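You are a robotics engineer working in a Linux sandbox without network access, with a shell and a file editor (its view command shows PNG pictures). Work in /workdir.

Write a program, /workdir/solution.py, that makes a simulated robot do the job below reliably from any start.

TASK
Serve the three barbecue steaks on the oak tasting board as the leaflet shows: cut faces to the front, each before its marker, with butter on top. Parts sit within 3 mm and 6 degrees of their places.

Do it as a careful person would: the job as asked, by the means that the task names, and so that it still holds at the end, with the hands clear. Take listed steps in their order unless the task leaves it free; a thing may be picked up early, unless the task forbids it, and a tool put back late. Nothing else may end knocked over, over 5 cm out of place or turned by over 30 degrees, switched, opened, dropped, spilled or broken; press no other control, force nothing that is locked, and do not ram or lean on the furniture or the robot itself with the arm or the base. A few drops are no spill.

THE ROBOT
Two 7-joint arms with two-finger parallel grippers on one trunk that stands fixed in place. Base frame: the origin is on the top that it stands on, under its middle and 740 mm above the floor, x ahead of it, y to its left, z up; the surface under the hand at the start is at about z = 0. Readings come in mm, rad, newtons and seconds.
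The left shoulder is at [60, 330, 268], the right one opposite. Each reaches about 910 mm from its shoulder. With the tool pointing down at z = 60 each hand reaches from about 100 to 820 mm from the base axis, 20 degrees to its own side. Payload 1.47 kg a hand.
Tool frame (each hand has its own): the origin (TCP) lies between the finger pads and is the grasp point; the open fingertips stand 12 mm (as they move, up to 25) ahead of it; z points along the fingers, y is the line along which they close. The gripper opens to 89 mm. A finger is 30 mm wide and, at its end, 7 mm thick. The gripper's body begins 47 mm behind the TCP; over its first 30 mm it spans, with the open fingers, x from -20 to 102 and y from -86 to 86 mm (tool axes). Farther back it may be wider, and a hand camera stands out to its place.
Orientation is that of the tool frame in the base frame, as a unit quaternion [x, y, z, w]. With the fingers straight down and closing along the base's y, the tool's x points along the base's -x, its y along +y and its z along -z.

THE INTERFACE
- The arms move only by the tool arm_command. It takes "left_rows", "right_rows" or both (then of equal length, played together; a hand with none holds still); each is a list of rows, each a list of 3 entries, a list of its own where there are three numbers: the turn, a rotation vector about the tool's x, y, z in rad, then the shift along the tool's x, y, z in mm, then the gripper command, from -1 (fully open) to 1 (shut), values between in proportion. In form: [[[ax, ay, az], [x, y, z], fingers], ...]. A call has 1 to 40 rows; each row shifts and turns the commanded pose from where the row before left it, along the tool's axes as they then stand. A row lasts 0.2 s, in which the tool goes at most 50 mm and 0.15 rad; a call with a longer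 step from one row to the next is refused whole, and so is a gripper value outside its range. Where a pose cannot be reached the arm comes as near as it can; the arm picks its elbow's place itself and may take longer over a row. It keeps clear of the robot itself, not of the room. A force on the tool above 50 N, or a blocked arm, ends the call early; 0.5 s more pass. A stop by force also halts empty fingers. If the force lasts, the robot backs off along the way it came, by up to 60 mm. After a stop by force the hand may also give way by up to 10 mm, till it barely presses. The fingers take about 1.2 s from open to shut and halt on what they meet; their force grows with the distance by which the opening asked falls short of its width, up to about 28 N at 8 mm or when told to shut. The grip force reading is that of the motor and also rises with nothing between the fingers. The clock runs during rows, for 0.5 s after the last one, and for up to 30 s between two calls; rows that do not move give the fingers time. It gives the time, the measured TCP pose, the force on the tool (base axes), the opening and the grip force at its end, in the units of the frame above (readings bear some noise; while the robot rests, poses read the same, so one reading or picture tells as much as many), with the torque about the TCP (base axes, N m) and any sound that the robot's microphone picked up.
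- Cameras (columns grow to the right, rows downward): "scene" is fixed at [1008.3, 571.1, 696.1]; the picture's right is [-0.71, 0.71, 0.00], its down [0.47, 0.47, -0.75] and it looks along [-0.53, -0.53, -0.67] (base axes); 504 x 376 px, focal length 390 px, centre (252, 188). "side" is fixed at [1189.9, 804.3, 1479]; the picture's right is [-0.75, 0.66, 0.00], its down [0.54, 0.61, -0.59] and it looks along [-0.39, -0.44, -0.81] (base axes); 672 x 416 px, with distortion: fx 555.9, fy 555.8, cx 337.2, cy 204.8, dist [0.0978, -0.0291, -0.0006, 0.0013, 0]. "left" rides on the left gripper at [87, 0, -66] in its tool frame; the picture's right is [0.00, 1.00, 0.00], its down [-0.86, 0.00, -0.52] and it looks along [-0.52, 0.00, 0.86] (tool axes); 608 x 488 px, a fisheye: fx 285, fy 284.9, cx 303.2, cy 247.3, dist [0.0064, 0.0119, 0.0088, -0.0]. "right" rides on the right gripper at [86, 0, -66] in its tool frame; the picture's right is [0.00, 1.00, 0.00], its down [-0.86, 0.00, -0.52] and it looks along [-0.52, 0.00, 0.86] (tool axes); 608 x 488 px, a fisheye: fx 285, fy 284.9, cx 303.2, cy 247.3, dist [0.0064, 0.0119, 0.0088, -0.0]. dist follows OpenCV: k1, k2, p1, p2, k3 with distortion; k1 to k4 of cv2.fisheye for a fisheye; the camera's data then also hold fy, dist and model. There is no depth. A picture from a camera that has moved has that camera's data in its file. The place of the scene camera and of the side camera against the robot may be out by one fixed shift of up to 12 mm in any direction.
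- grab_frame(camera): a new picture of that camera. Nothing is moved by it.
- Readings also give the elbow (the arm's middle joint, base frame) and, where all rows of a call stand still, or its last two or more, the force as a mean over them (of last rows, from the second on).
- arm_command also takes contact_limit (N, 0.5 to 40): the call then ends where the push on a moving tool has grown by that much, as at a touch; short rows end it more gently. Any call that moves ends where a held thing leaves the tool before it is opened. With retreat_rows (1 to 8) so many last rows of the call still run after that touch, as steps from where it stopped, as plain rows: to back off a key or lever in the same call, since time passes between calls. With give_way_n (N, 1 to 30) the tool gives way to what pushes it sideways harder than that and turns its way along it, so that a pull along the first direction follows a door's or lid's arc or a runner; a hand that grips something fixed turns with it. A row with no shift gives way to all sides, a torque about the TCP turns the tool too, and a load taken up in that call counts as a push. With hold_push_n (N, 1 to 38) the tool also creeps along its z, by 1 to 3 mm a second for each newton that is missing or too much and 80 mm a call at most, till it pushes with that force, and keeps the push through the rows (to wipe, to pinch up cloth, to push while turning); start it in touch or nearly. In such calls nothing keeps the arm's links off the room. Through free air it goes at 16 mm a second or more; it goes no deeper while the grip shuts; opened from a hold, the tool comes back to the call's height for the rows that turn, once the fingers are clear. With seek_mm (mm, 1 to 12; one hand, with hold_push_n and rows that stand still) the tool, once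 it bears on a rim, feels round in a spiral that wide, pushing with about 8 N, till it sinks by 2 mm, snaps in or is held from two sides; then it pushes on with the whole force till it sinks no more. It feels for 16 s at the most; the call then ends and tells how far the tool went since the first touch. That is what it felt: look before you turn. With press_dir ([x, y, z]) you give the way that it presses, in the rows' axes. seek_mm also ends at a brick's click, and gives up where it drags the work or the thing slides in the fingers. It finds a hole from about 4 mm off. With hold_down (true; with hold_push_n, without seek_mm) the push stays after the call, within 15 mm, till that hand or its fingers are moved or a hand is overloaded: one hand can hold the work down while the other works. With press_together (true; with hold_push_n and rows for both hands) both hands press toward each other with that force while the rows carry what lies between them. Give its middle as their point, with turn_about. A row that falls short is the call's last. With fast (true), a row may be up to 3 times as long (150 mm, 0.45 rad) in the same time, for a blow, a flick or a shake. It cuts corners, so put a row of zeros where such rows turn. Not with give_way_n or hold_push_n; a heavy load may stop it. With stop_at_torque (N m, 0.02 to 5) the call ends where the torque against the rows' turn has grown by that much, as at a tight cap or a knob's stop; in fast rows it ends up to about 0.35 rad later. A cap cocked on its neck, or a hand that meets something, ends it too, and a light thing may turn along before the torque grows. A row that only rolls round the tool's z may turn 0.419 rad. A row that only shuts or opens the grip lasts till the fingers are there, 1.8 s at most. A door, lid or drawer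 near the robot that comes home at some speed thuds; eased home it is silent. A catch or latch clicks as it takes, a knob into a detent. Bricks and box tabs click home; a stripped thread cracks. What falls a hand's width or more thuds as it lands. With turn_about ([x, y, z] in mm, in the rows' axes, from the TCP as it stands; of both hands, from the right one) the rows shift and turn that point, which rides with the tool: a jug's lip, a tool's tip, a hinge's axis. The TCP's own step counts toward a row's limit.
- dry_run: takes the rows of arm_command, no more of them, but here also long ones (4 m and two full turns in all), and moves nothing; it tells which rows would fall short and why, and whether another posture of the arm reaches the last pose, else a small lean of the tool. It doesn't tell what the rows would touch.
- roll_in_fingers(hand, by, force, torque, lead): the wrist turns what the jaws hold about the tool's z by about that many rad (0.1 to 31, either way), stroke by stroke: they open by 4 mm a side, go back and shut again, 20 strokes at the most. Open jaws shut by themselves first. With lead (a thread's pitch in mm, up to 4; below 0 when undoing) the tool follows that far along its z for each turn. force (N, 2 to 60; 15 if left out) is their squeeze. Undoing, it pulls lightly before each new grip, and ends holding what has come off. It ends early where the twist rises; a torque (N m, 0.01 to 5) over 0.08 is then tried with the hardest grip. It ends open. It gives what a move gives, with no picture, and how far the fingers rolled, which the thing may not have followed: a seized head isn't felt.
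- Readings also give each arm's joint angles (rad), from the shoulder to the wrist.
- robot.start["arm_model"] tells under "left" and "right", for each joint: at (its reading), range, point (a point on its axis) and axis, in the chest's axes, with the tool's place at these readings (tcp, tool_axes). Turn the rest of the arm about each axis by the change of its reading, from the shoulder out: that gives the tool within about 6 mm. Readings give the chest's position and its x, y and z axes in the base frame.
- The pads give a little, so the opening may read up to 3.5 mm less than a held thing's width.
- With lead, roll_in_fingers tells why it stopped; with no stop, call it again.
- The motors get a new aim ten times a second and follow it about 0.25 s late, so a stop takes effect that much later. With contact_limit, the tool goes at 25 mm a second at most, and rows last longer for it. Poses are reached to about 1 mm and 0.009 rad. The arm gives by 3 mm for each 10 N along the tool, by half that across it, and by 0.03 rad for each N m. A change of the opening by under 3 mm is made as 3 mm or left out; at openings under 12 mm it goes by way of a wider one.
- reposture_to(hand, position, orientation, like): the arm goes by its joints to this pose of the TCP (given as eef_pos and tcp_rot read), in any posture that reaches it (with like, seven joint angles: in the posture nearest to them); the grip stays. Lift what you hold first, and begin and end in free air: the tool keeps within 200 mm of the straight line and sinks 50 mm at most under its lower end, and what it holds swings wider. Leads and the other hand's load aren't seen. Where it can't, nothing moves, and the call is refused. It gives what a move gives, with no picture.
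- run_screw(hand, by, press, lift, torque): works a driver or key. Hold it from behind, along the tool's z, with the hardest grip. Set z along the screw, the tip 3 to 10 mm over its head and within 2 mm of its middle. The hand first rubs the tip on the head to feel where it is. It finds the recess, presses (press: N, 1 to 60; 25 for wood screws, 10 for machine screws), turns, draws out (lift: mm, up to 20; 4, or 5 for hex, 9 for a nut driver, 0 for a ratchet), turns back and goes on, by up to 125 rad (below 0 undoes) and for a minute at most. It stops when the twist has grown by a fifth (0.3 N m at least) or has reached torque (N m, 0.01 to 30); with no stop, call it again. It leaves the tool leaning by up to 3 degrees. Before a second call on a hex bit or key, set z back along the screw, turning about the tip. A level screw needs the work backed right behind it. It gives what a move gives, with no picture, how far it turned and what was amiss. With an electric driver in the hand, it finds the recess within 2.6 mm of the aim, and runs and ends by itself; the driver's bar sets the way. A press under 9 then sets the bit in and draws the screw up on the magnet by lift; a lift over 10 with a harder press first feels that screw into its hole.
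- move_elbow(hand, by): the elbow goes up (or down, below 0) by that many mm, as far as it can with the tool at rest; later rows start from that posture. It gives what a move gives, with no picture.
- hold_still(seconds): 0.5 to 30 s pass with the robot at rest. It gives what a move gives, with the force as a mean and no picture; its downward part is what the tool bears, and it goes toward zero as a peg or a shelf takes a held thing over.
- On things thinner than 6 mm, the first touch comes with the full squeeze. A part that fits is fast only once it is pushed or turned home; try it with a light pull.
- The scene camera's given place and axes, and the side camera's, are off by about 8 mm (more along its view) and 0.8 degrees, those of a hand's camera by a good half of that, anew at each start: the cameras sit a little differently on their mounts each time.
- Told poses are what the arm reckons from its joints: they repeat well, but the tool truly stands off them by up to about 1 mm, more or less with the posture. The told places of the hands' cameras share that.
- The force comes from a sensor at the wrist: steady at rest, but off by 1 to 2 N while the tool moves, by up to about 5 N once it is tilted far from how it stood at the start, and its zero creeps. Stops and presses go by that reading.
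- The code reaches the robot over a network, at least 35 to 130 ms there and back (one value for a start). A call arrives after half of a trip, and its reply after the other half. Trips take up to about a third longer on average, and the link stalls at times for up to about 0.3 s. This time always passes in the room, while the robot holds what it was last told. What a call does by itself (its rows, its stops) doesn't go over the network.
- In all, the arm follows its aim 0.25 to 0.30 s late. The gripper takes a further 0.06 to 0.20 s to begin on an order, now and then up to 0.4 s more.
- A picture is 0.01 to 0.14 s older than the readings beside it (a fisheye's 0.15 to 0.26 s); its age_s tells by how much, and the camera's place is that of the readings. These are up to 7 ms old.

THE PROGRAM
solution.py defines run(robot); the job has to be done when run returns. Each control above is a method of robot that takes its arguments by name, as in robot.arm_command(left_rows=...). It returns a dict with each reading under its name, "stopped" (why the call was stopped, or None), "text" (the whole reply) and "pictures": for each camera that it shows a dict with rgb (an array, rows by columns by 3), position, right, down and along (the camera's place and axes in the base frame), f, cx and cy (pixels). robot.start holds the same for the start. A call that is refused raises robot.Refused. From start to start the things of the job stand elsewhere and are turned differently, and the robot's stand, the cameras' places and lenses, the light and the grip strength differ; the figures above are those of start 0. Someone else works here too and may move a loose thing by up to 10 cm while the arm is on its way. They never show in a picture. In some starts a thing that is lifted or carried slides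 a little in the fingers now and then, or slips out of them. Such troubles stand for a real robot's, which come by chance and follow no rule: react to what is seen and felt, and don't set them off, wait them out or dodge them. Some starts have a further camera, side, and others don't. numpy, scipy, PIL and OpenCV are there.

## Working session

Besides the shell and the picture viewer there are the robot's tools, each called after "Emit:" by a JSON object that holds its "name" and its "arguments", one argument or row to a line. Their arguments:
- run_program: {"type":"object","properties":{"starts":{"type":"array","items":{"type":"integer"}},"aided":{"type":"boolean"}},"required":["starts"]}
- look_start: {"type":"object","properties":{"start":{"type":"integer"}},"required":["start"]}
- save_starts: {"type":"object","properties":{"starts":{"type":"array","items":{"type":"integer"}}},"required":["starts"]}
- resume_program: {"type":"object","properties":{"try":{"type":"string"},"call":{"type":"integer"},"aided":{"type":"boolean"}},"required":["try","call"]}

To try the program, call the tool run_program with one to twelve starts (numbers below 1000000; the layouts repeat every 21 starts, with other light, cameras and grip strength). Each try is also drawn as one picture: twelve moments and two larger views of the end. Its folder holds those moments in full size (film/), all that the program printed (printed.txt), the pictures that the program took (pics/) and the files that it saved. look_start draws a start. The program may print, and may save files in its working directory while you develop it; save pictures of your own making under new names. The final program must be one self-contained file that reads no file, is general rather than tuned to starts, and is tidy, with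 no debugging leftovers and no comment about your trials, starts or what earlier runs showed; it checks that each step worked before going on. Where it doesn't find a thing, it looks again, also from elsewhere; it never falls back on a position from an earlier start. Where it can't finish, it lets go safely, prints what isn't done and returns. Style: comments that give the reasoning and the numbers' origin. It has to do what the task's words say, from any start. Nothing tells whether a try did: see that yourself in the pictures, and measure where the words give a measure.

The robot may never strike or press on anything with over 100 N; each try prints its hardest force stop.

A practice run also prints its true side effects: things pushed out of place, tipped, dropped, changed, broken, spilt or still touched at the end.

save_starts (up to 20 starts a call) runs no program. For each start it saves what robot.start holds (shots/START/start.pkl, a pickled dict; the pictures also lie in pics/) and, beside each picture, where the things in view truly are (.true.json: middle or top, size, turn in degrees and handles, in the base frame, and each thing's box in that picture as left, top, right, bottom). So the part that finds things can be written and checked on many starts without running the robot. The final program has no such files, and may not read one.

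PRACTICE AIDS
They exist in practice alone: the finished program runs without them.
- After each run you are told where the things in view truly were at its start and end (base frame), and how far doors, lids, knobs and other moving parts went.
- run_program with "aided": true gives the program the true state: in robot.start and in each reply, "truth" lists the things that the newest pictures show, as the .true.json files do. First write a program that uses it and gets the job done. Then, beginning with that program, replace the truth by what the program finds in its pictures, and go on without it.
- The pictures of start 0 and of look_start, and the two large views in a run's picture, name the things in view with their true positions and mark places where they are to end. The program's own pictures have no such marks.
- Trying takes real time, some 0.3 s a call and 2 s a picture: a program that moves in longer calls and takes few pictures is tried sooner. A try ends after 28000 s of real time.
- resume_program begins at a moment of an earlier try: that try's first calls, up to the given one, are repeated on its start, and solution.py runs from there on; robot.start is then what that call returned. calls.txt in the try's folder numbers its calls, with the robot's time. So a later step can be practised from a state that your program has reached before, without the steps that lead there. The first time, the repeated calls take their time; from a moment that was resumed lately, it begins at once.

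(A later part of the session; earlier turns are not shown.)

View /workdir/runs/029_start316/film.png

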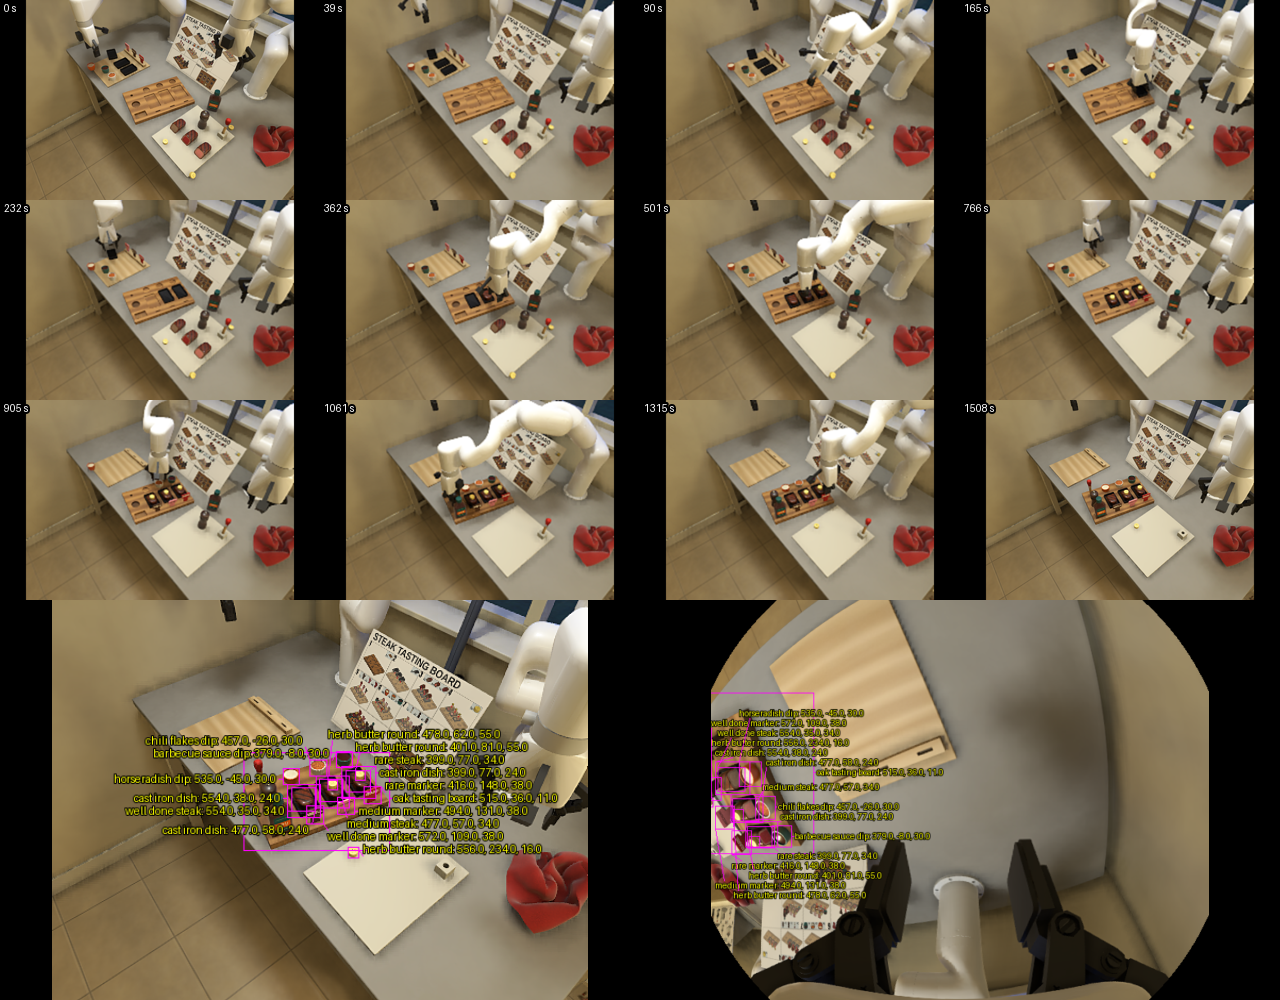

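```bash
cd /workdir && cat src/h_cook.py
```

```text
# ---------------------------------------------------------------- the job

class Place:
    """Where a part belongs on the board, the height of the rim that it has to pass, and what it lies on."""

    def __init__(self, kind, x, y, z, rim=BOARD_TOP, on=None):
        self.kind, self.pose, self.rim, self.on = kind, shift(x, y, z), rim, on
        # The task allows 3 mm and 6 degrees. Part of that is kept for the error of seeing, less where a pocket
        # leaves the part under a mm of play anyway.
        self.limits = (2.2, 4.5) if on else (2.6, 5.2)


def leaflet_places():
    """The leaflet's steps in their order. Its columns run from rare to well done, each with a marker behind
    and a dip in front; the butter sits in the middle of the steak's top, 5 mm behind that of the dish.
    The places are the middles of the pockets in RIMS, at the heights at which the parts rest in them."""
    dishes = [Place(DISH, x, 12, 15) for x in COLUMNS]
    steaks = [Place(kind, x, 12, 20, 33, on) for kind, x, on in zip(STEAKS, COLUMNS, dishes)]
    butter = [Place(BUTTER, x, 17, 48.5, 48.5, on) for x, on in zip(COLUMNS, steaks)]
    markers = [Place(kind, x, 86, 6) for kind, x in zip(MARKERS, COLUMNS)]
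    dips = [Place(kind, x, -74, 14) for kind, x in zip(DIPS, COLUMNS)]
    tools = [Place(BOTTLE, 124, 72, 8), Place(MILL, 124, 0, 8), Place(BRUSH, 124, -68, 0)]
    return dishes + steaks + butter + markers + dips + tools


class Cook(Scout):
    """Serves the places one by one."""

    def __init__(self, robot):
        super().__init__(robot, leaflet_places())
        self.troubles = Trouble, robot.Refused

    def nearest(self, place, within):
        """The part of the right kind that is so near to a place, or None."""
        goal = self.board.pose @ place.pose
        offs = {thing: place.kind.off(thing.pose, goal)[0] for thing in self.parts() if thing.shape is place.kind}
        return min((thing for thing in offs if offs[thing] < within), key=offs.get, default=None)

    def served(self, place):
        """The part that was seen to sit in a place, or None."""
        thing = self.board and self.nearest(place, place.limits[0])
        square = thing and place.kind.off(thing.pose, self.board.pose @ place.pose)[1] < place.limits[1]
        return thing if square and thing.checked else None

    # ------------------------------------------------------------ choosing what to move

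    def burden(self, thing, *ignored):
        """The topmost part that lies on a thing or in its room, or None."""
        points = moved(thing.pose, (thing.shape.skin - thing.shape.middle) * 0.85 + thing.shape.middle)
        above = [other for other in self.parts() if other not in (thing, *ignored)
                 and other.centre[2] > thing.pose[2, 3] and np.any(ground(points, [other]) > points[:, 2] + 2)]
        return max(above, key=lambda other: other.centre[2], default=None)

    def holds_on(self, thing, *ignored):
        return Holds(thing.shape, thing.shape.equivalents(thing.pose), self.others(thing, *ignored))

    def aside(self, thing):
        """A route that clears a part out of the way, or first what lies on it."""
        thing = self.burden(thing) or thing
        return detour(thing, self.holds_on(thing), self.others(thing), self.arms)

    def plan(self, place, favourite=None):
        """The next move toward serving a place: straight there if that is easy, else whatever is best."""
        kind, goal = place.kind, self.board.pose @ place.pose
        there, taken = self.nearest(place, 15), [self.nearest(other, 15) for other in self.places]
        spare = [there] if there else [thing for thing in self.parts() if thing.shape is kind and thing not in taken]
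        if not spare:
            raise Stuck(f"no {kind.name} was found")
        beneath = [self.served(below) for below in (place.on, place.on and place.on.on) if below]
        stray = self.burden(Thing(kind.name, kind, goal), there, *beneath)
        if stray:
            return self.aside(stray)
        direct, options = [], []
        for thing in spare:
            burden = self.burden(thing, *beneath)
            if burden:
                direct.append(self.aside(burden).plus(4))
            else:
                picks = self.holds_on(thing)
                goals = Holds(kind, kind.equivalents(goal), self.others(thing), lean_cost=1)
                direct.append(Route(thing, picks, goals, self.arms, place).plus(-1.5 * (thing is favourite)))
                options.append((thing, picks, goals))
        if cheapest(direct).cost < 6:  # a dearer route leans the hand by some 45 degrees or more
            return cheapest(direct)
        routes = direct
        for thing, picks, goals in options:
            routes.append(detour(thing, picks, self.others(thing), self.arms, goals, goal))
            # The bottle and the mill stand firmly anywhere, so they may make room for the hand; so may what fell.
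            for other in self.parts():
                near = min(norm(other.centre - thing.centre), norm(other.centre - goal[:3, 3])) < 250
                if near and (other.shape in (BOTTLE, MILL) or other.fallen) and other not in (thing, *taken):
                    rest = self.others(thing, other)
                    freed = self.holds_on(thing, other), Holds(kind, kind.equivalents(goal), rest, lean_cost=1)
                    then = Route(thing, *freed, self.arms).cost
                    if then == np.inf:
                        then = detour(thing, freed[0], rest, self.arms, freed[1], goal).cost
                    routes.append(self.aside(other).plus(then + REGRIP))
        return cheapest(routes)

    # ------------------------------------------------------------ handling

    def pick(self, route):
        """Takes a part that the hand is already over."""
        arm, grip, thing, tool = route.arm, route.grip, route.thing, route.start @ route.tool
        self.cross(arm, shift(z=arm.aim[2, 3] - tool[2, 3]) @ tool, fine=True)
        arm.trim(tool, np.zeros(3), 0.5)
        thing.checked, thing.fumbles = False, thing.fumbles + 1
        if not arm.feel(arm.pose[2, 3] - tool[2, 3], 4, 5) and arm.pose[2, 3] > tool[2, 3] + 1.5:
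            arm.rise(40)
            arm.shunned.append(tool)
            raise Trouble(f"the fingers met something on their way to the {thing.name}")
        arm.trim(tool, np.zeros(3), 0.4)
        # An edge of 4 mm leaves no room for errors in height, so the fingertips feel for what it lies on. They
        # reach a mm farther as they close.
        if grip.thin and not arm.feel(5, 2, 0.6):
            log("touched", z=arm.pose[2, 3] - tool[2, 3], force=arm.force)
            arm.glide(shift(z=1) @ arm.aim, 5)
        arm.grip(grip.shut)
        log("grip", thing=thing, miss=(inv(tool) @ arm.pose)[:3, 3], opening=arm.opening, squeeze=arm.squeeze, force=arm.force)
        if not grip.holds(arm.opening):
            self.let_go(arm, grip)
            arm.shunned.append(tool)
            raise Trouble(f"the fingers did not close on the {thing.name}")
        # The jaws have centred the part and turned its faces square to them.
        held = inv(arm.pose) @ route.start
        held = turn(swing(held[:3, :3] @ route.tool[:3, 1], Y)) @ held
        held[1, 3] -= moved(held, grip.centre)[1]
        arm.load, arm.held = thing, held

    @staticmethod
    def let_go(arm, grip):
        arm.load = None
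        arm.grip(grip.wide)
        arm.rise(20)

    def sight(self, arm, grip, view, sideways):
        """Sees how far the part has slid along the jaws. It slides downward, so it can only be off sideways if it
        was turned over or pushed meanwhile; one view tells that less surely, and it has to fit clearly better."""
        thing, others = arm.load, self.others(arm.load)
        frame = arm.pose @ shift(*moved(arm.held, grip.centre))
        frame = frame @ turn(Y * atan2(-frame[2, 0], -frame[2, 2]))  # z as nearly downward as the jaws allow

        def fitted(x, z, play, reaches, belief):
            guess = Thing(thing.name, thing.shape, frame @ shift(x, 0, z) @ inv(frame) @ thing.pose)
            return belief * fit(guess, [view], others, (play, 0.01, 4, 0.01, 0.01, 0.01), reaches, frame), guess.pose

        guesses = [fitted(0, 0, 0.01, (2.5, 2), 1)]
        guesses += [fitted(0, z, 0.01, (5, 3, 2), 0.9) for z in np.arange(2, self.slack(arm), 3)]
        if sideways:
            guesses += [fitted(x, z, 4, (8, 5, 3, 2), 0.75) for x in range(-12, 13, 6) for z in (0, 6, 12)]
        best = int(np.argmax([share for share, _ in guesses]))
        log("sight", thing=thing, marks=[guesses[0][0], guesses[best][0]], slid=(inv(frame) @ guesses[best][1] @ inv(thing.pose) @ frame)[:3, 3],
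            sideways=sideways, held=arm.held, views=[view])
        thing.pose = guesses[best][1]
        arm.held = inv(arm.pose) @ thing.pose

    def lower(self, arm, grip, goal, depth):
        """Lowers the held part to its goal, which lies so deep under a rim; gives the height that it is short of it."""
        def left():
            if not grip.holds(arm.opening):
                raise Trouble("the fingers have lost their hold")
            return arm.load.pose[2, 3] - goal[2, 3]

        tool = goal @ inv(arm.held)
        self.cross(arm, shift(z=max(left(), depth + 5)) @ tool, fine=True)
        if not arm.feel(left() - depth - 5, 4, 4) and left() > depth + 7:
            return left()
        arm.trim(tool, arm.held[:3, 3], 0.25)
        log("lower", miss=(arm.load.pose[:3, 3] - goal[:3, 3]), depth=depth)
        # Soft food is brought to its height and no farther; anything else till it is felt to rest.
        arm.feel(left() + (0 if grip.soft else 10), 3, 1.5)
        log("felt", left=left(), force=arm.force, stopped=bool(arm.stopped))
        # Feeling round would turn a marker that is held by its edges; it is tapped down beside its slot instead.
        for aside in (1.1, -1.1, 2.2, -2.2, 3.3, -3.3, 4.4, -4.4):
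            if depth and grip.thin and left() > depth - 2:
                arm.rise(3)
                there = shift(*aside * goal[:3, 1] + (arm.aim[2, 3] - tool[2, 3]) * Z) @ tool
                arm.glide(there, 5)
                arm.trim(there, arm.held[:3, 3], 0.25)
                arm.feel(left() + 5, 2, 1)
                log("tapped", aside=aside, left=left(), force=arm.force)
        if depth and not grip.soft:
            # A firm push lets the rounded foot find its way; it stays under what would slide the board.
            if left() > 2:
                arm.feel(left() + 3, 7, 1)
                log("pressed", left=left(), force=arm.force, stopped=bool(arm.stopped))
            if depth / 2 < left() < depth + 3 and not grip.thin:
                arm.bear_down([arm.aim] * 3, 6, seek_mm=4)
                log("sought", left=left(), force=arm.force, off=arm.load.pose[:3, 3] - goal[:3, 3])
        return left()

    def put(self, route, local, sideways):
        """Carries the held part to the route's goal, given in the board's frame if it is a place, and lets go."""
        arm, grip, thing, place = route.arm, route.grip, route.thing, route.place
        depth = place.rim - place.pose[2, 3] if place else 0

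        def goal():
            return self.board.pose @ local if place else route.goal

        for _ in range(3):
            # From a little way back, the part's foot is not seen against the rim that it has to enter.
            tool, height = goal() @ inv(arm.held), depth + max(15, self.slack(arm))
            hover = shift(*height * Z - 15 * unit(tool[:3, 0] * [1, 1, 0])) @ tool
            if not arm.reaches(hover) or self.obstacles(arm).room(hover[None], self.outline(arm), 8)[0] < 5:
                hover = shift(z=height + 10) @ tool
            view = self.look(arm, hover)
            if not grip.holds(arm.opening):
                raise Trouble("the fingers have lost their hold")
            before = arm.held
            self.sight(arm, grip, view, sideways)
            if (not place or self.see_board(arm, [view])) and gap(before, arm.held)[0] < 8:
                break
        # On a free spot, an early touch only shows a slide that the camera missed.
        if self.lower(arm, grip, goal(), depth) > (max(depth / 2, 3.5) if place else 15):
            raise Trouble(f"the {thing.name} did not go down to its place")
        tool = arm.aim
        thing.pose, thing.fallen, thing.fumbles = goal(), False, 0
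        self.let_go(arm, grip)
        return tool

    def carry(self, route):
        """Brings the part that was just taken to its goal; failing that, it is set down where it came from."""
        arm, grip, thing = route.arm, route.grip, route.thing
        local, grasped = inv(self.board.pose) @ route.goal, arm.held
        turned_over = lean(route.goal @ inv(route.start)) > 45
        for attempt in range(5):
            try:
                arm.rise(20)
                if attempt < 3 and grip.holds(arm.opening):
                    arm.held = grasped  # a slide that was seen wrongly must not spoil the next attempt
                    return self.put(route, local, (turned_over, False, True)[attempt])
                self.move(arm, shift(z=60) @ route.start @ inv(arm.held))
                break
            except self.troubles as trouble:
                log("trouble", text=str(trouble), opening=arm.opening, thing=thing)
                arm.note(arm.robot.hold_still(seconds=0.5))
                if arm.opening < grip.shut + 0.6:
                    self.lose(thing)
                    self.let_go(arm, grip)
                    raise Trouble(f"the {thing.name} slipped out of the fingers") from trouble
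                print(trouble)
        arm.feel(moved(thing.pose, thing.shape.corners)[:, 2].min(), 3, 3)
        self.let_go(arm, grip)
        arm.shunned.append(route.goal @ route.tool)
        raise Trouble(f"the {thing.name} was set down again")

    def straighten(self, route, tool):
        """A marker may tip against the side of its slot as it is let go; pinching it once more stands it up."""
        arm, grip, thing = route.arm, route.grip, route.thing
        arm.asked, thing.checked = grip.wide + 4, False
        self.move(arm, shift(z=45) @ tool)
        arm.trim(tool, np.zeros(3), 0.5)
        if arm.feel(45, 4, 5):
            arm.trim(tool, np.zeros(3), 0.3)
            arm.grip(grip.shut)
            thing.pose = self.board.pose @ route.place.pose
        self.let_go(arm, grip)

    def slide_out(self, thing):
        """The last resort for a part that has come to lie where no grip gets at it; False if it is no use either."""
        low = np.ptp(moved(thing.pose, thing.shape.corners)[:, 2]) < 60
        loose = lean(thing.pose) > 60 or thing.fallen and thing.shape not in DIPS
        way = low and loose and way_out(thing, self.others(thing), self.arms)
        if not way:
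            return False
        arm, tool, step = way
        arm.asked, thing.checked, thing.fumbles = 0, False, 0
        arm.shunned.append(tool)
        self.move(arm, shift(z=30) @ tool)
        if not arm.feel(45, 2, 2):
            # The pads cling to a part better than the table does, if they press a good deal harder than it weighs.
            arm.bear_down(arm.paced([arm.aim, shift(*step) @ arm.aim], 4), 4 if GRIPS[thing.shape][0].soft else 8)
            thing.pose = shift(*step) @ thing.pose
        log("slid", thing=thing, tool=tool, step=step, now=arm.pose, force=arm.force)
        arm.rise(30)
        return True

    def step(self, place, last_turn):
        """One move toward serving a place: look closely, plan again with what was seen, take, put and check."""
        doubtful = self.nearest(place, 15)
        if doubtful and not doubtful.checked:
            return self.examine_from_round(doubtful)
        route, seen = self.plan(place), None
        for looks in range(5):
            if route.cost == np.inf:
                if not route.thing.checked:
                    return self.examine_from_round(route.thing)
                if last_turn and self.slide_out(route.thing):
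                    return None
                raise Stuck(f"there is no way to move the {route.thing.name}")
            arm, thing, tool = route.arm, route.thing, route.start @ route.tool
            log("route", thing=thing, cost=route.cost, arm=arm.side, tool=tool, to=route.goal @ route.tool, width=route.grip.width, direct=bool(route.place))
            if seen and seen[:3] == (arm, thing, route.grip) and np.all(np.less(gap(seen[3], tool), (12, 35))):
                break
            if seen and seen[:2] == (arm, thing) and looks > 1:  # the plan only wavers between equally good grips
                arm.asked = route.grip.wide
                self.move(arm, self.close_poses(arm, thing, tool)[0])
                break
            if thing.shape is BUTTER and lean(thing.pose) > 60 and not thing.checked:
                self.examine_from_round(thing)
            else:
                arm.asked = route.grip.wide
                self.examine(arm, thing, [self.look(arm, pose) for pose in self.close_poses(arm, thing, tool)[::-1]])
                seen = arm, thing, route.grip, tool
            if self.served(place):
                return None
            route = self.plan(place, thing)
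        else:
            raise Trouble(f"the views of the {route.thing.name} do not agree")
        if thing.fumbles > 3 and self.slide_out(thing):
            return None
        self.pick(route)
        tool = self.carry(route)
        for retries in (3, 2, 1, 0):
            self.examine(arm, thing, [self.look(arm, pose) for pose in self.close_poses(arm, thing, tool)])
            slotted = thing.shape in MARKERS and self.nearest(place, 4) is thing and not route.grip.thin
            if not (retries and slotted and lean(thing.pose) > 3):
                return None
            self.straighten(route, tool)

    def due(self, place):
        """Whether a place is still to be served and what lies under it is there."""
        return not self.served(place) and (place.on is None or self.served(place.on) is not None)

    def serve(self, place, last_turn):
        """Several moves may go to one place, since a part may have to be turned over or something cleared away."""
        sought, troubles = [thing for thing in self.lost if thing.shape is not place.kind], 0
        for _ in range(12):
            if not self.due(place) or troubles > 4:
                return
            try:
                if any(thing not in sought for thing in self.lost):
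                    self.look_again()
                    sought = list(self.lost)
                    self.review()  # what fell may have struck something
                else:
                    self.step(place, last_turn)
            except self.troubles as trouble:
                print(trouble)
                log("trouble", text=str(trouble))
                troubles += 5 if isinstance(trouble, Stuck) else 1

    def serve_all(self):
        """Always works on the earliest of the leaflet's steps, which have three places each. A part that is stuck
        may be freed by serving the others of its step, so it gets a second turn after them."""
        failures = dict.fromkeys(self.places, 0)
        for _ in range(3 * len(self.places)):
            waiting = [(k // 3, failures[place], k) for k, place in enumerate(self.places)
                       if self.due(place) and failures[place] < 2]
            if not waiting:
                return
            place = self.places[min(waiting)[2]]
            self.serve(place, failures[place] > 0)
            failures[place] += self.due(place)

    def work(self):
        try:
            self.survey()
            for _ in range(4):
                if self.lost:
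                    self.look_again()
                self.serve_all()
                self.review()
                if all(map(self.served, self.places)):
                    break
        except self.troubles as trouble:
            print(trouble)
        for arm in self.arms:
            try:
                self.cross(arm, arm.home)
            except self.troubles as trouble:
                print(trouble)
        undone = [place.kind.name for place in self.places if not self.served(place)]
        print("Not in place: " + ", ".join(undone) if undone else "All parts are in their places.")


def run(robot):
    Cook(robot).work()
```

```bash
cd /workdir && cat src/f_plan.py; cat mock.py lg.py devtail.py
```

```text
# ---------------------------------------------------------------- planning

class Relief:
    """Heights of everything on the table, widened by 2, 8 and 16 mm for three grades of clearance."""

    CELL, LOW, HIGH = 2, np.array([100, -800]), np.array([800, 800])

    def __init__(self, things):
        grid = np.mgrid[self.LOW[0]:self.HIGH[0]:self.CELL, self.LOW[1]:self.HIGH[1]:self.CELL].transpose(1, 2, 0)
        heights = np.zeros(grid.shape[:2], np.float32)
        for thing in things:
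            if thing.name != "table":
                low, high = np.sort(self.cells(moved(thing.pose, thing.shape.corners)), axis=0)[[0, -1]]
                window = np.s_[low[0]:high[0] + 1, low[1]:high[1] + 1]
                tops = ground(grid[window].reshape(-1, 2), [thing]).reshape(heights[window].shape)
                heights[window] = np.maximum(heights[window], tops)
        self.heights = {radius: cv2.dilate(heights, cv2.getStructuringElement(cv2.MORPH_ELLIPSE, (radius + 1,) * 2))
                        for radius in (0, 2, 8, 16)}

    def cells(self, points):
        return ((np.clip(points[..., :2], self.LOW, self.HIGH - self.CELL) - self.LOW) / self.CELL + 0.5).astype(int)

    def under(self, points, radius):
        cells = self.cells(points)
        return self.heights[radius][cells[..., 0], cells[..., 1]]

    def room(self, poses, points, radius):
        """For each pose, how far the lowest of the points that ride on it is above the relief."""
        poses = np.float32(poses)
        placed = np.float32(points) @ poses[:, :3, :3].transpose(0, 2, 1) + poses[:, None, :3, 3]
        return (placed[..., 2] - self.under(placed, radius)).min(1)


@lru_cache(maxsize=None)
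def hand_points(opening):
    """Points on the edges of the finger pads, and points on the rest of the hand."""
    def wire(solids, spacing):
        return np.vstack([np.linspace(a, b, ceil(norm(a - b) / spacing) + 1)
                          for solid in solids for a, b in solid.edges])

    solids = gripper(opening)
    rest = np.vstack([wire(solids[4:-1], 14)] + [solid.skin(18) for solid in solids[4:]])
    return np.unique(wire(solids[:4], 5), axis=0), rest[np.unique(rest // 6, axis=0, return_index=True)[1]]


class Grip:
    """A way to hold a part: between which faces (axis, width), where, and how far the fingertips may go past that."""

    def __init__(self, axis, width, height, depths, shut=None, cost=0.0, thin=False):
        self.axis, self.width, self.centre, self.depths, self.cost = axis, width, height * Z, depths, cost
        self.thin = thin  # the pads only get at a narrow edge: with their tips, or with a corner if the hand leans
        self.soft = shut is not None
        self.shut = shut if self.soft else max(width - 8, 0)  # 8 mm short of the width gives the full squeeze
        self.wide = max(width + 10, 16)

    def holds(self, opening):
        """Whether an opening shows that the jaws have halted on the part; the pads give by a few mm."""
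        return (self.shut + 0.6 if self.soft else self.width - 2.5) < opening < self.width + 3

    def tools(self, both_ways):
        """Tool poses in the part's frame, pitched and shifted in steps, each with a cost for being unusual."""
        base, poses, costs = turn(swing(Y, self.axis)), [], []
        flips = (0, 180) if both_ways or self.axis is Z else (0,)
        sides = (0, -10, 10, -15, 15) if self.thin else (0, -5, 5, -10, 10)
        for flip, pitch, side, depth in itertools.product(flips, range(-180, 180, 15), sides, self.depths):
            poses.append(shift(*self.centre) @ base @ about(Z, flip) @ about(Y, pitch) @ DOWN
                         @ shift(side, 0, depth - fingertip(self.width)))
            costs.append(self.cost + abs(side) / 10 + self.depths.index(depth) / 2)
        return np.array(poses), np.array(costs)


# A deep grip lets a part slide a long way before it is lost, but the fingertips have to stay above the pocket or
# the dish's rim when the part is seated. Steak and butter dent from 7 N on, so the jaws are asked for only a little
# less than their width, which squeezes them with about 5 N. The later grips serve for parts that lie on their side.
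GRIPS = {DISH: [Grip(X, 58, 14, (5, 3, 1))], BUTTER: [Grip(X, 24, 6, (3.5, 1.5, -0.5), shut=21)],
         BOTTLE: [Grip(Y, 32, 77, (9, 4, 0)), Grip(X, 56, 49, (11, 7, 4), cost=0.7),
                  Grip(X, 56, 76, (11, 7, 4), cost=0.7), Grip(X, 56, 16, (11, 7, 4), cost=1.5)],
         MILL: [Grip(X, 38, 74, (12, 6)), Grip(X, 37, 49, (12, 8, 5), cost=0.3), Grip(X, 38, 91, (12, 8, 5), cost=1),
                Grip(X, 42, 12, (12, 8, 5), cost=1)],
         BRUSH: [Grip(X, 22, 118, (22, 14, 6)), Grip(X, 12, 62, (5, 3), cost=1)],
         **{kind: [Grip(X, 44, 20, (4.5, 2.5, 0.5), shut=41.4), Grip(Y, 73, 2, (10, 7, 4), shut=70.4, cost=3)]
            for kind in STEAKS},
         **{kind: [Grip(Y, 4, 42, (14, 6, -1)), Grip(Y, 4, 12, (4,), cost=2),
                   Grip(X, 46, 52, (8, 0), cost=2, thin=True), Grip(X, 24, 20, (0,), cost=3, thin=True),
                   Grip(X, 24, 7, (0,), cost=4, thin=True), Grip(Z, 64, 32, (0, -3), cost=4, thin=True)]
            for kind in MARKERS},
         **{kind: [Grip(X, 44, 23, (12, 9, 6))] for kind in DIPS}}


class Holds:
    """All ways to hold a part at any of some poses, with what they cost for leaning and for coming near things."""

    def __init__(self, kind, poses, others, lean_cost=0.5, alike=True):
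        self.poses = np.array(poses)
        around = Relief(others)
        beside = Relief(others + [Thing(kind.name, kind, poses[0])]) if alike else around
        self.rise = 50 if np.ptp(moved(poses[0], kind.corners)[:, 2]) < 70 else 80
        self.styles, tools, costs = [], [], []
        for grip in GRIPS[kind]:
            local, unusual = grip.tools(kind.fold == 1)
            self.styles += [(grip, tool) for tool in local]
            tools.append(self.poses @ local[:, None])
            tilt = np.degrees(np.arccos(np.clip(-tools[-1][..., 2, 2], -1, 1)))
            cost = np.where(tilt < 62, unusual[:, None] / 2 + lean_cost * (tilt / 20 + (tilt / 50) ** 2), np.inf)
            (pads, rest), (shut_pads, _) = hand_points(grip.wide), hand_points(grip.width)
            # The first four clearances are a must; the last two, which are wider, are only worth a little.
            for relief, points, radius, need, price in (
                    (around, shut_pads, 2, 0.7, np.inf), (beside, pads, 2, 0.7, np.inf), (around, rest, 8, 5, np.inf),
                    (beside, rest, 0, 3, np.inf), (around, pads, 8, 0.7, 0.4), (around, rest, 16, 8, 0.6)):
                still = np.isfinite(cost)
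                cost[still] += np.where(relief.room(tools[-1][still], points, radius) > need, 0, price)
            costs.append(cost)
        self.tools, self.costs, self.relief = np.vstack(tools), np.vstack(costs), around

    def best(self, arm, style):
        """The cost and the part's pose for the handiest way in which an arm can use a style."""
        least, pose = np.inf, None
        for k in np.argsort(self.costs[style]):
            cost, tool = self.costs[style, k], self.tools[style, k]
            if cost >= least:
                break
            if arm.reaches(tool) and arm.reaches(shift(z=self.rise) @ tool):
                joints = arm.posture(tool)
                cost += 0.06 * joints[6] ** 2 + max(0, 1 - arm.elbow_room(joints) / 15)
                cost += 2 * arm.shuns(tool)
                if cost < least and self.forearm_clear(arm.chain(joints)[1]):
                    least, pose = cost, self.poses[k]
        return least, pose

    def forearm_clear(self, points):
        line = np.vstack([np.linspace(points[3], points[4], 12), points[5]])
        return self.relief.room(np.array([shift(x, y) for x in (-45, 45) for y in (-45, 45)]), line, 16).min() > 75


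class Route:
    """One arm's cheapest way to take a part from one pose to another without changing its grip."""

    def __init__(self, thing, picks, places, arms, place=None):
        self.thing, self.place, self.cost = thing, place, np.inf
        bounds = picks.costs.min(1) + places.costs.min(1)
        for style in np.argsort(bounds):
            if bounds[style] + 0.3 >= self.cost:
                break
            for arm in arms:
                cost, start = picks.best(arm, style)
                more, goal = places.best(arm, style) if start is not None else (np.inf, None)
                if goal is not None:
                    cost += more + norm(start[:3, 3] - arm.shoulder) / 1000
                    if cost < self.cost:
                        self.cost, self.arm, self.start, self.goal = cost, arm, start, goal
                        self.grip, self.tool = picks.styles[style]

    def plus(self, cost):
        self.cost += cost
        return self


def cheapest(routes):
    return min(routes, key=lambda route: route.cost)


def free_spots(kind, things, near):
    """Two level, empty places for a part, near a point; a tall part is best kept a hand's width from all else."""
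    spots = np.mgrid[330:680:25, -640:641:25].reshape(2, -1).T
    relief = Relief(things)

    def round_spots(radius):
        return spots[:, None] + np.vstack([circle(2 * r, 0)[:, :2] for r in np.linspace(5, radius, ceil(radius / 20))])

    def open_within(radius):
        return relief.under(round_spots(radius), 16).max(1) < 12

    foot = round_spots(np.ptp(kind.corners, axis=0).max() / 2 + 15)
    level = relief.under(foot, 0).min(1)
    free = (relief.under(foot, 8).max(1) < level + 1) & open_within(80)
    free &= ground(round_spots(110).reshape(-1, 2), things[:1]).reshape(len(spots), -1).min(1) > -1
    # An arm has the most ways to hold a part about 480 mm from its shoulder.
    stretch = abs(np.hypot(spots[:, 0] - 60, abs(spots[:, 1]) - 330) - 480)
    cramped = sum(150 * ~open_within(radius) for radius in (105, 135)) * (kind in TALL)
    chosen = []
    for k in np.argsort(norm(spots - near[:2], axis=1) + stretch + cramped):
        if free[k] and len(chosen) < 2 and all(norm(spots[k] - spot[:2]) > 100 for spot in chosen):
            chosen.append(np.r_[spots[k], level[k]])
    return chosen


def laid(kind, spot, attitude):
    """Poses at all headings for a part on a spot. One that will only fall into place there is let go 2 mm up."""
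    corners = moved(attitude, kind.corners - kind.middle)
    height = 2 * (kind is BUTTER and lean(attitude) > 1) - corners[:, 2].min()
    flips = (0, 180) if lean(attitude) > 1 and kind.fold != 1 else (0,)
    return [shift(*spot + height * Z) @ about(Z, yaw) @ attitude @ about(Z, flip) @ shift(*-kind.middle)
            for yaw in range(0, 360, 30) for flip in flips]


REGRIP = 1.5  # what setting a part down and taking it again costs, as much as leaning the hand by 15 degrees


def detour(thing, picks, others, arms, goals=None, target=None):
    """The cheapest first leg of a way over free spots: on to the goals, or just out of the way if there are none."""
    kind, stands = thing.shape, thing.shape not in (*MARKERS, BRUSH)
    spots = free_spots(kind, others + [thing], thing.centre)
    if goals:
        spots += [spot for spot in free_spots(kind, others, target[:3, 3])
                  if all(norm(spot - old) > 100 for old in spots)]

    def leg(start, end):
        return Route(thing, start, end, arms)

    def at(spot, attitude):
        return Holds(kind, laid(kind, spot, attitude), others, alike=False)

    routes = [leg(picks, picks).plus(np.inf)]
    for spot in spots:
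        # Butter and steak are too low to be laid flat by a leaning hand, but they fall flat from 40 degrees.
        upright = [at(spot, attitude) for attitude in kind.attitudes if stands and lean(attitude) < 60]
        finish = leg(upright[0], goals).cost + REGRIP if goals and stands else 0
        routes += [leg(picks, landing).plus(finish + (k > 0) / 2) for k, landing in enumerate(upright)]
        for attitude in kind.attitudes:
            if lean(attitude) > 60 and (lean(thing.pose) > 60 or not stands):
                lying, rest = at(spot, attitude), 0
                if goals:
                    onward = cheapest([leg(lying, goals)]
                                      + [leg(lying, landing).plus(finish + 0.5) for landing in upright])
                    rest = onward.cost + REGRIP
                    if rest < np.inf:
                        routes.append(leg(picks, Holds(kind, kind.equivalents(onward.start), others)).plus(rest))
                routes.append(leg(picks, lying).plus(rest + 3 * REGRIP))  # at a heading that may need yet another move
    if thing.fallen and cheapest(routes).cost == np.inf:
        # Set down just as it leans, it falls into one of its usual ways of lying, with room all round it.
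        routes += [leg(picks, at(spot, shift(*-thing.pose[:3, 3]) @ thing.pose)).plus(50) for spot in spots]
    return cheapest(routes)


def way_out(thing, others, arms):
    """How to slide a low part toward open ground with shut fingertips on its top: arm, tool pose and step, or None."""
    kind, around, (pads, rest) = thing.shape, Relief(others), hand_points(0)
    skin, size = moved(thing.pose, kind.skin), kind.high - kind.low
    spots = moved(thing.pose, kind.middle + np.c_[[0, 0.2, -0.2]] * size * (size == size.max()))
    spots[:, 2] = ground(spots, [thing])
    tools = []
    for pitch, spot, yaw, roll in itertools.product((0, 20, 40), spots, range(0, 360, 30), range(0, 360, 90)):
        attitude = about(Z, yaw) @ about(Y, pitch) @ about(Z, roll) @ DOWN
        tips = moved(attitude, pads)
        tools.append(shift(*spot - tips[tips[:, 2] < tips[:, 2].min() + 0.5].mean(0)) @ attitude)
    steps = np.vstack([circle(2 * length, 0)[::2] for length in (30, 60, 90)])
    rings = thing.centre + steps[:, None] + np.vstack([circle(2 * radius, 0) for radius in (30, 50, 70, 90)])
    crowding = np.clip(around.under(rings, 8) - skin[:, 2].min(), 0, 60).mean(1)
    on_table = ground(rings.reshape(-1, 3), others[:1]).reshape(len(steps), -1).min(1) > -1
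    for step in steps[on_table][np.argsort(crowding[on_table])]:
        way = np.array([shift(*share * step) for share in np.linspace(0, 1, 10)])
        room = around.room(way, skin, 0)
        for tool in tools if room.min() > min(room[0], 0) - 1.5 else ():
            if around.room(way @ tool, pads, 2).min() > 0.7 and around.room(way @ tool, rest, 8).min() > 5:
                for arm in sorted(arms, key=lambda arm: norm(arm.shoulder - thing.centre)):
                    if all(arm.reaches(end @ tool) for end in (shift(z=30), way[0], way[-1])) and not arm.shuns(tool):
                        return arm, tool, step
    return None
# kinematic mock: planner + logic on the 21 layouts, vision stubbed
exec(open('/workdir/dv.py').read())
VERB='-v' in sys.argv
def log(tag,**kw):
    if tag=='route': M.last=kw
    if tag=='trouble': print('  TROUBLE',kw['text'])
class Mock:
    class Refused(Exception): pass
    def __init__(s,start):
        s.start=dict(start); s.r={k:v for k,v in start.items() if k!='pictures'}; s.r['stopped']=None
        s.k={h:Arm(s,h) for h in('left','right')}; s.t=0; s.minroom=(1e9,''); s.bad=[]; s.nrep=0; s.j2=0; s.j7=0
    def reply(s):
        for h,a in s.k.items():
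            s.r[h+'_eef_pos']=a.pose[:3,3].tolist(); s.r[h+'_tcp_rot']=Rotation.from_matrix(a.pose[:3,:3]).as_quat().tolist(); s.r[h+'_joint angles']=a.joints.tolist(); s.r[h+'_opening']=a.opening
        return dict(s.r)
    def watch(s,h):
        a=s.k[h]; c=[x for x in s.cook.arms if x.side==h][0]; a.fence=c.fence; r=a.elbow_room(a.joints); s.minroom=min(s.minroom,(r,f'{h} {s.last["thing"].name if s.last else ""} {a.pose[:3,3].round()} q{a.joints.round(2)}'))
        s.j2=min(s.j2,a.joints[1]); s.j7=max(s.j7,abs(a.joints[6]))
        e=gap(a.chain(a.joints)[0],a.pose)
        if e[0]>4 or abs(a.joints[6])>3.03: s.bad.append(f'{h} short {e[0]:.0f} at {a.pose[:3,3].round()} q{a.joints.round(2)}')
    def arm_command(s,left_rows=None,right_rows=None,contact_limit=None,**kw):
        h='left' if left_rows else 'right'; a=s.k[h]; c=[x for x in s.cook.arms if x.side==h][0]; s.r['stopped']=None; rows=left_rows or right_rows; assert len(rows)<=40; a.pose0=a.pose[2,3]
        for t,d,g in rows:
            assert norm(t)<=.15 and norm(d)<=50 and -1<=g<=1,(t,d,g)
            new=a.pose@shift(*d)@turn(t); s.t+=.2
            if contact_limit and c.asked==0 and not c.load and new[2,3]<a.pose0-30: s.r['stopped']='touch'; break
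            if contact_limit and c.load and (new@c.held)[2,3]<s.goalz:
                a.pose=shift(z=s.goalz-(new@c.held)[2,3])@new; s.r['stopped']='touch'; break
            a.pose=new; a.joints=a.drift(a.joints,[a.pose]); s.watch(h); w=(1-g)/2*89; G=s.grip
            a.opening=(G.shut+1.7 if G.soft else G.width) if G and abs(w-G.shut)<.01 else w
        s.t+=.6; return s.reply()
    def hold_still(s,seconds): s.t+=seconds; s.r['stopped']=None; return s.reply()
    def reposture_to(s,hand,position,orientation,like):
        a=s.k[hand]; a.pose=shift(*position); a.pose[:3,:3]=Rotation.from_quat(orientation).as_matrix(); a.joints=a.drift(np.array(like),[a.pose]*3); s.nrep+=1; s.t+=1; return s.reply()
class C(Cook):
    def survey(s):
        for arm in s.arms: arm.reposture(arm.home,arm.posture(arm.home))
        n=[len(s.look_over_side(a)) for a in s.arms]; s.board=[t for t in T if t.name=='board'][0]; s.things=[T[0],s.board]
        for a in s.arms: M.k[a.side].fence=a.fence=moved([t for t in T if t.name=='leaflet'][0].pose,LEAFLET_EDGES)
        s.arms[1].wall=-T[0].shape.low[1]
        n+=[len(s.look_over_board(a)) for a in s.arms[::-1]]
        if sum(n)<16: print('  views',n)
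        s.things=list(T); s.lost=[]
    def look(s,arm,pose=None):
        if pose is not None: s.move(arm,pose)
        M.t+=1; return 1
    def examine(s,arm,thing,views):
        if len(views)<2: print('  few views',thing.name,len(views))
        thing.checked=True
        if thing.shape is BUTTER and 20<lean(thing.pose)<60 and thing in s.moved: thing.pose=shift(*thing.centre[:2],ground(thing.centre[None],s.others(thing))[0])
    def sight(s,*a): pass
    def see_board(s,*a): return True
    def review(s): s.look_over_board(s.nearer_arm(s.board.centre))
    def lower(s,arm,grip,goal,depth): M.goalz=goal[2,3]; return super().lower(arm,grip,goal,depth)
    def pick(s,rt):
        M.grip=rt.grip; s.moved.append(rt.thing)
        if VERB or rt.cost>2.5 or not rt.place: OUT.append(f"{rt.thing.name} {rt.cost:.1f} {rt.arm.side[0]} {180-lean(rt.start@rt.tool):.0f}/{180-lean(rt.goal@rt.tool):.0f} w{rt.grip.width}"+('' if rt.place else f' ->{rt.goal[0,3]:.0f},{rt.goal[1,3]:.0f} l{lean(rt.goal):.0f}'))
        super().pick(rt)
for n in [int(a) for a in sys.argv[1:] if a!='-v']:
    V,A,D,T=loadfound(n); t0=time.time(); OUT=[]
    for t in T:
        if t.shape in GRIPS: refit(t,best_views(V,t.centre,5),T,(),(3,2,2))
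    M=Mock(D['start']); M.grip=None; M.last=None; c=M.cook=C(M); c.moved=[]; c.work()
    print(n,f'cpu {time.time()-t0:.0f}s sim {M.t:.0f}s rep {M.nrep} j2 {M.j2:.2f} j7 {M.j7:.2f} room {M.minroom[0]:.0f}',M.minroom[1] if M.minroom[0]<8 else '','|',' | '.join(OUT),len(M.bad),M.bad[:2],flush=True)
"""lg.py RUN tags [name-regex] [from-to]: compact log view"""
import sys,glob,re
d=glob.glob(f'/workdir/runs/{sys.argv[1]}')[0]; tags=sys.argv[2].split(','); pat=sys.argv[3] if len(sys.argv)>3 else ''; a,b=map(int,sys.argv[4].split('-')) if len(sys.argv)>4 else (0,1e9)
for l in open(d+'/log.txt'):
    w=l.split()
    if a<=int(w[0])<=b and (tags==['all'] or w[2] in tags or w[1] in tags) and re.search(pat,l):
        l=re.sub(r'-?0\.0\b','0',l.strip()); l=re.sub(r'held=\(.*?\) ','',l); l=re.sub(r' \d+s ',' ',l,count=1); l=re.sub(r'\[(#\d+), .*?(#\d+)\]',r'\1-\2',l)
        print(l[:260])


# ---- dev only
import pickle as _pk, time as _tm, traceback as _tb
_DEV = dict(n=0, cook=None, robot=None, t0=_tm.time(), calls=0, sim=0, truth=[])
def _fmt(v):
    if isinstance(v, Thing): return v.name + ('@' + _fmt(v.pose) if v.pose is not None else '')
    if isinstance(v, np.ndarray) and v.shape == (4, 4): return '(' + _fmt(v[:3, 3]) + _fmt(np.degrees(turn_of(v))) + ')'
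    if isinstance(v, np.ndarray): return '[' + ' '.join(f'{x:.1f}' for x in v.ravel()) + ']'
    if isinstance(v, View): return f'#{v.number}'
    if isinstance(v, (list, tuple)): return '[' + ', '.join(map(_fmt, v)) + ']'
    if isinstance(v, (float, np.floating)): return f'{v:.2f}'
    return str(v)
def _state():
    c = _DEV['cook']
    return dict(things=[(t.name, t.pose, t.shape.corners if t.name in ('table', 'cloth') else None) for t in c.things], mounts={a.side: a.mount for a in c.arms})
def _plain(v):
    return (v.name, v.pose) if isinstance(v, Thing) else v.number if isinstance(v, View) else [_plain(x) for x in v] if isinstance(v, (list, tuple)) else v
def log(tag, **kw):
    with open('log.txt', 'a') as f: print(f"{_DEV['calls']} {_DEV['sim']:.0f}s {tag}", *[f'{k}={_fmt(v)}' for k, v in kw.items()], file=f)
    with open('events.pkl', 'ab') as f:
        _pk.dump(dict(tag=tag, call=_DEV['calls'], state=_state(), truth=_DEV['truth'], **{k: _plain(v) for k, v in kw.items()}), f)
class _Rec:
    def __init__(s, r): s.r = r; s.start = r.start; s.Refused = r.Refused
    def __getattr__(s, name):
        def call(**kw):
            rep = getattr(s.r, name)(**kw); _DEV['calls'] += 1; _DEV['sim'] = rep.get('time_s', _DEV['sim']); _DEV['truth'] = rep.get('truth', _DEV['truth'])
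            _DEV['last'] = rep
            with open('calls.pkl', 'ab') as f: _pk.dump((name, kw, {k: v for k, v in rep.items() if k != 'pictures'}), f)
            if rep.get('stopped') and 'contact_limit' not in kw or 'sound' in rep.get('text', '').lower():
                with open('log.txt', 'a') as f: print(_DEV['calls'], 'REPLY', rep.get('stopped'), [l for l in rep['text'].splitlines() if 'sound' in l.lower()], file=f)
            return rep
        return call
_init = View.__init__
def _vinit(s, picture, arm):
    _init(s, picture, arm); s.number = _DEV['n']; _DEV['n'] += 1
    p = {k: v for k, v in picture.items() if k != 'rgb'}
    with open('views.pkl', 'ab') as f: _pk.dump(dict(p, png=cv2.imencode('.png', s.rgb)[1], tool=arm.pose, side=arm.side, opening=arm.opening, call=_DEV['calls'], state=_state(), truth=_DEV['truth']), f)
View.__init__ = _vinit
_cinit = Cook.__init__
def _ci(s, robot): _DEV['cook'] = s; _cinit(s, robot)
Cook.__init__ = _ci
_run = run
def run(robot):
    _pk.dump({k: v for k, v in robot.start.items() if k != 'pictures'}, open('start.pkl', 'wb'))
    try: _run(_Rec(robot))
    except Exception: print('\n'.join(l[:140] for l in _tb.format_exc().splitlines() if '^^' not in l and '~~' not in l)[-900:])
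    print(f"real {_tm.time() - _DEV['t0']:.0f}s cpu {_tm.process_time():.0f}s sim {_DEV['sim']:.0f}s calls {_DEV['calls']} pics {_DEV['n']}")
import os as _os, json as _js
if _os.path.exists('/workdir/drop.json'):
    _J = _js.load(open('/workdir/drop.json')); _todo = list(_J['drop']); _rng = np.random.default_rng(int(_tm.time() * 1000) % 99999)
    _lp = leaflet_places
    def _serve(s, place, _old=Cook.serve):
        if any(w in place.kind.name.split() for w in _J['only']): _old(s, place)
    def _served(s, place, _old=Cook.served):
        return _old(s, place) if any(w in place.kind.name.split() for w in _J['only']) else True
    if _J["only"]: Cook.served = _served
    def _travel(s, up, across, down, _old=Arm.travel):
        if s.load and s.load.name in _todo and len(across) > 4:
            _todo.remove(s.load.name); s.fly(up + across[:int(len(across) * _rng.uniform(*_J['at']))]); w = s.asked
            if _J.get('tilt'):
                c = shift(*s.load.centre); ax = s.load.pose[:3, 1] if 'steak' in s.load.name else unit(_rng.normal(size=3) * [1, 1, 0]); a = _rng.uniform(*_J['tilt'])
                g = max((shift(z=_J['lift']) @ c @ about(ax, k * a) @ inv(c) @ s.aim for k in (1, -1)), key=lambda g: s.reaches(g) * 1000 + (g @ MOUNT)[2, 3]); s.glide(shift(z=_J['lift']) @ s.aim, 30); s.glide(g, 30)
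            s.grip(min(89, s.opening + (40 if _J.get('tilt') else 14))); s.rise(20); s.grip(w); log('inject', thing=s.load); raise Trouble('injected drop')
        _old(s, up, across, down)
    Arm.travel = _travel
    _sl = list(_J.get('slide', []))
    def _pick(s, route, _old=Cook.pick):
        if route.thing.name in _sl and (lean(route.thing.pose) > 60 or route.thing.fallen):
            _sl.remove(route.thing.name); s.slide_out(route.thing); raise Trouble('injected slide')
        _old(s, route)
    Cook.pick = _pick
```

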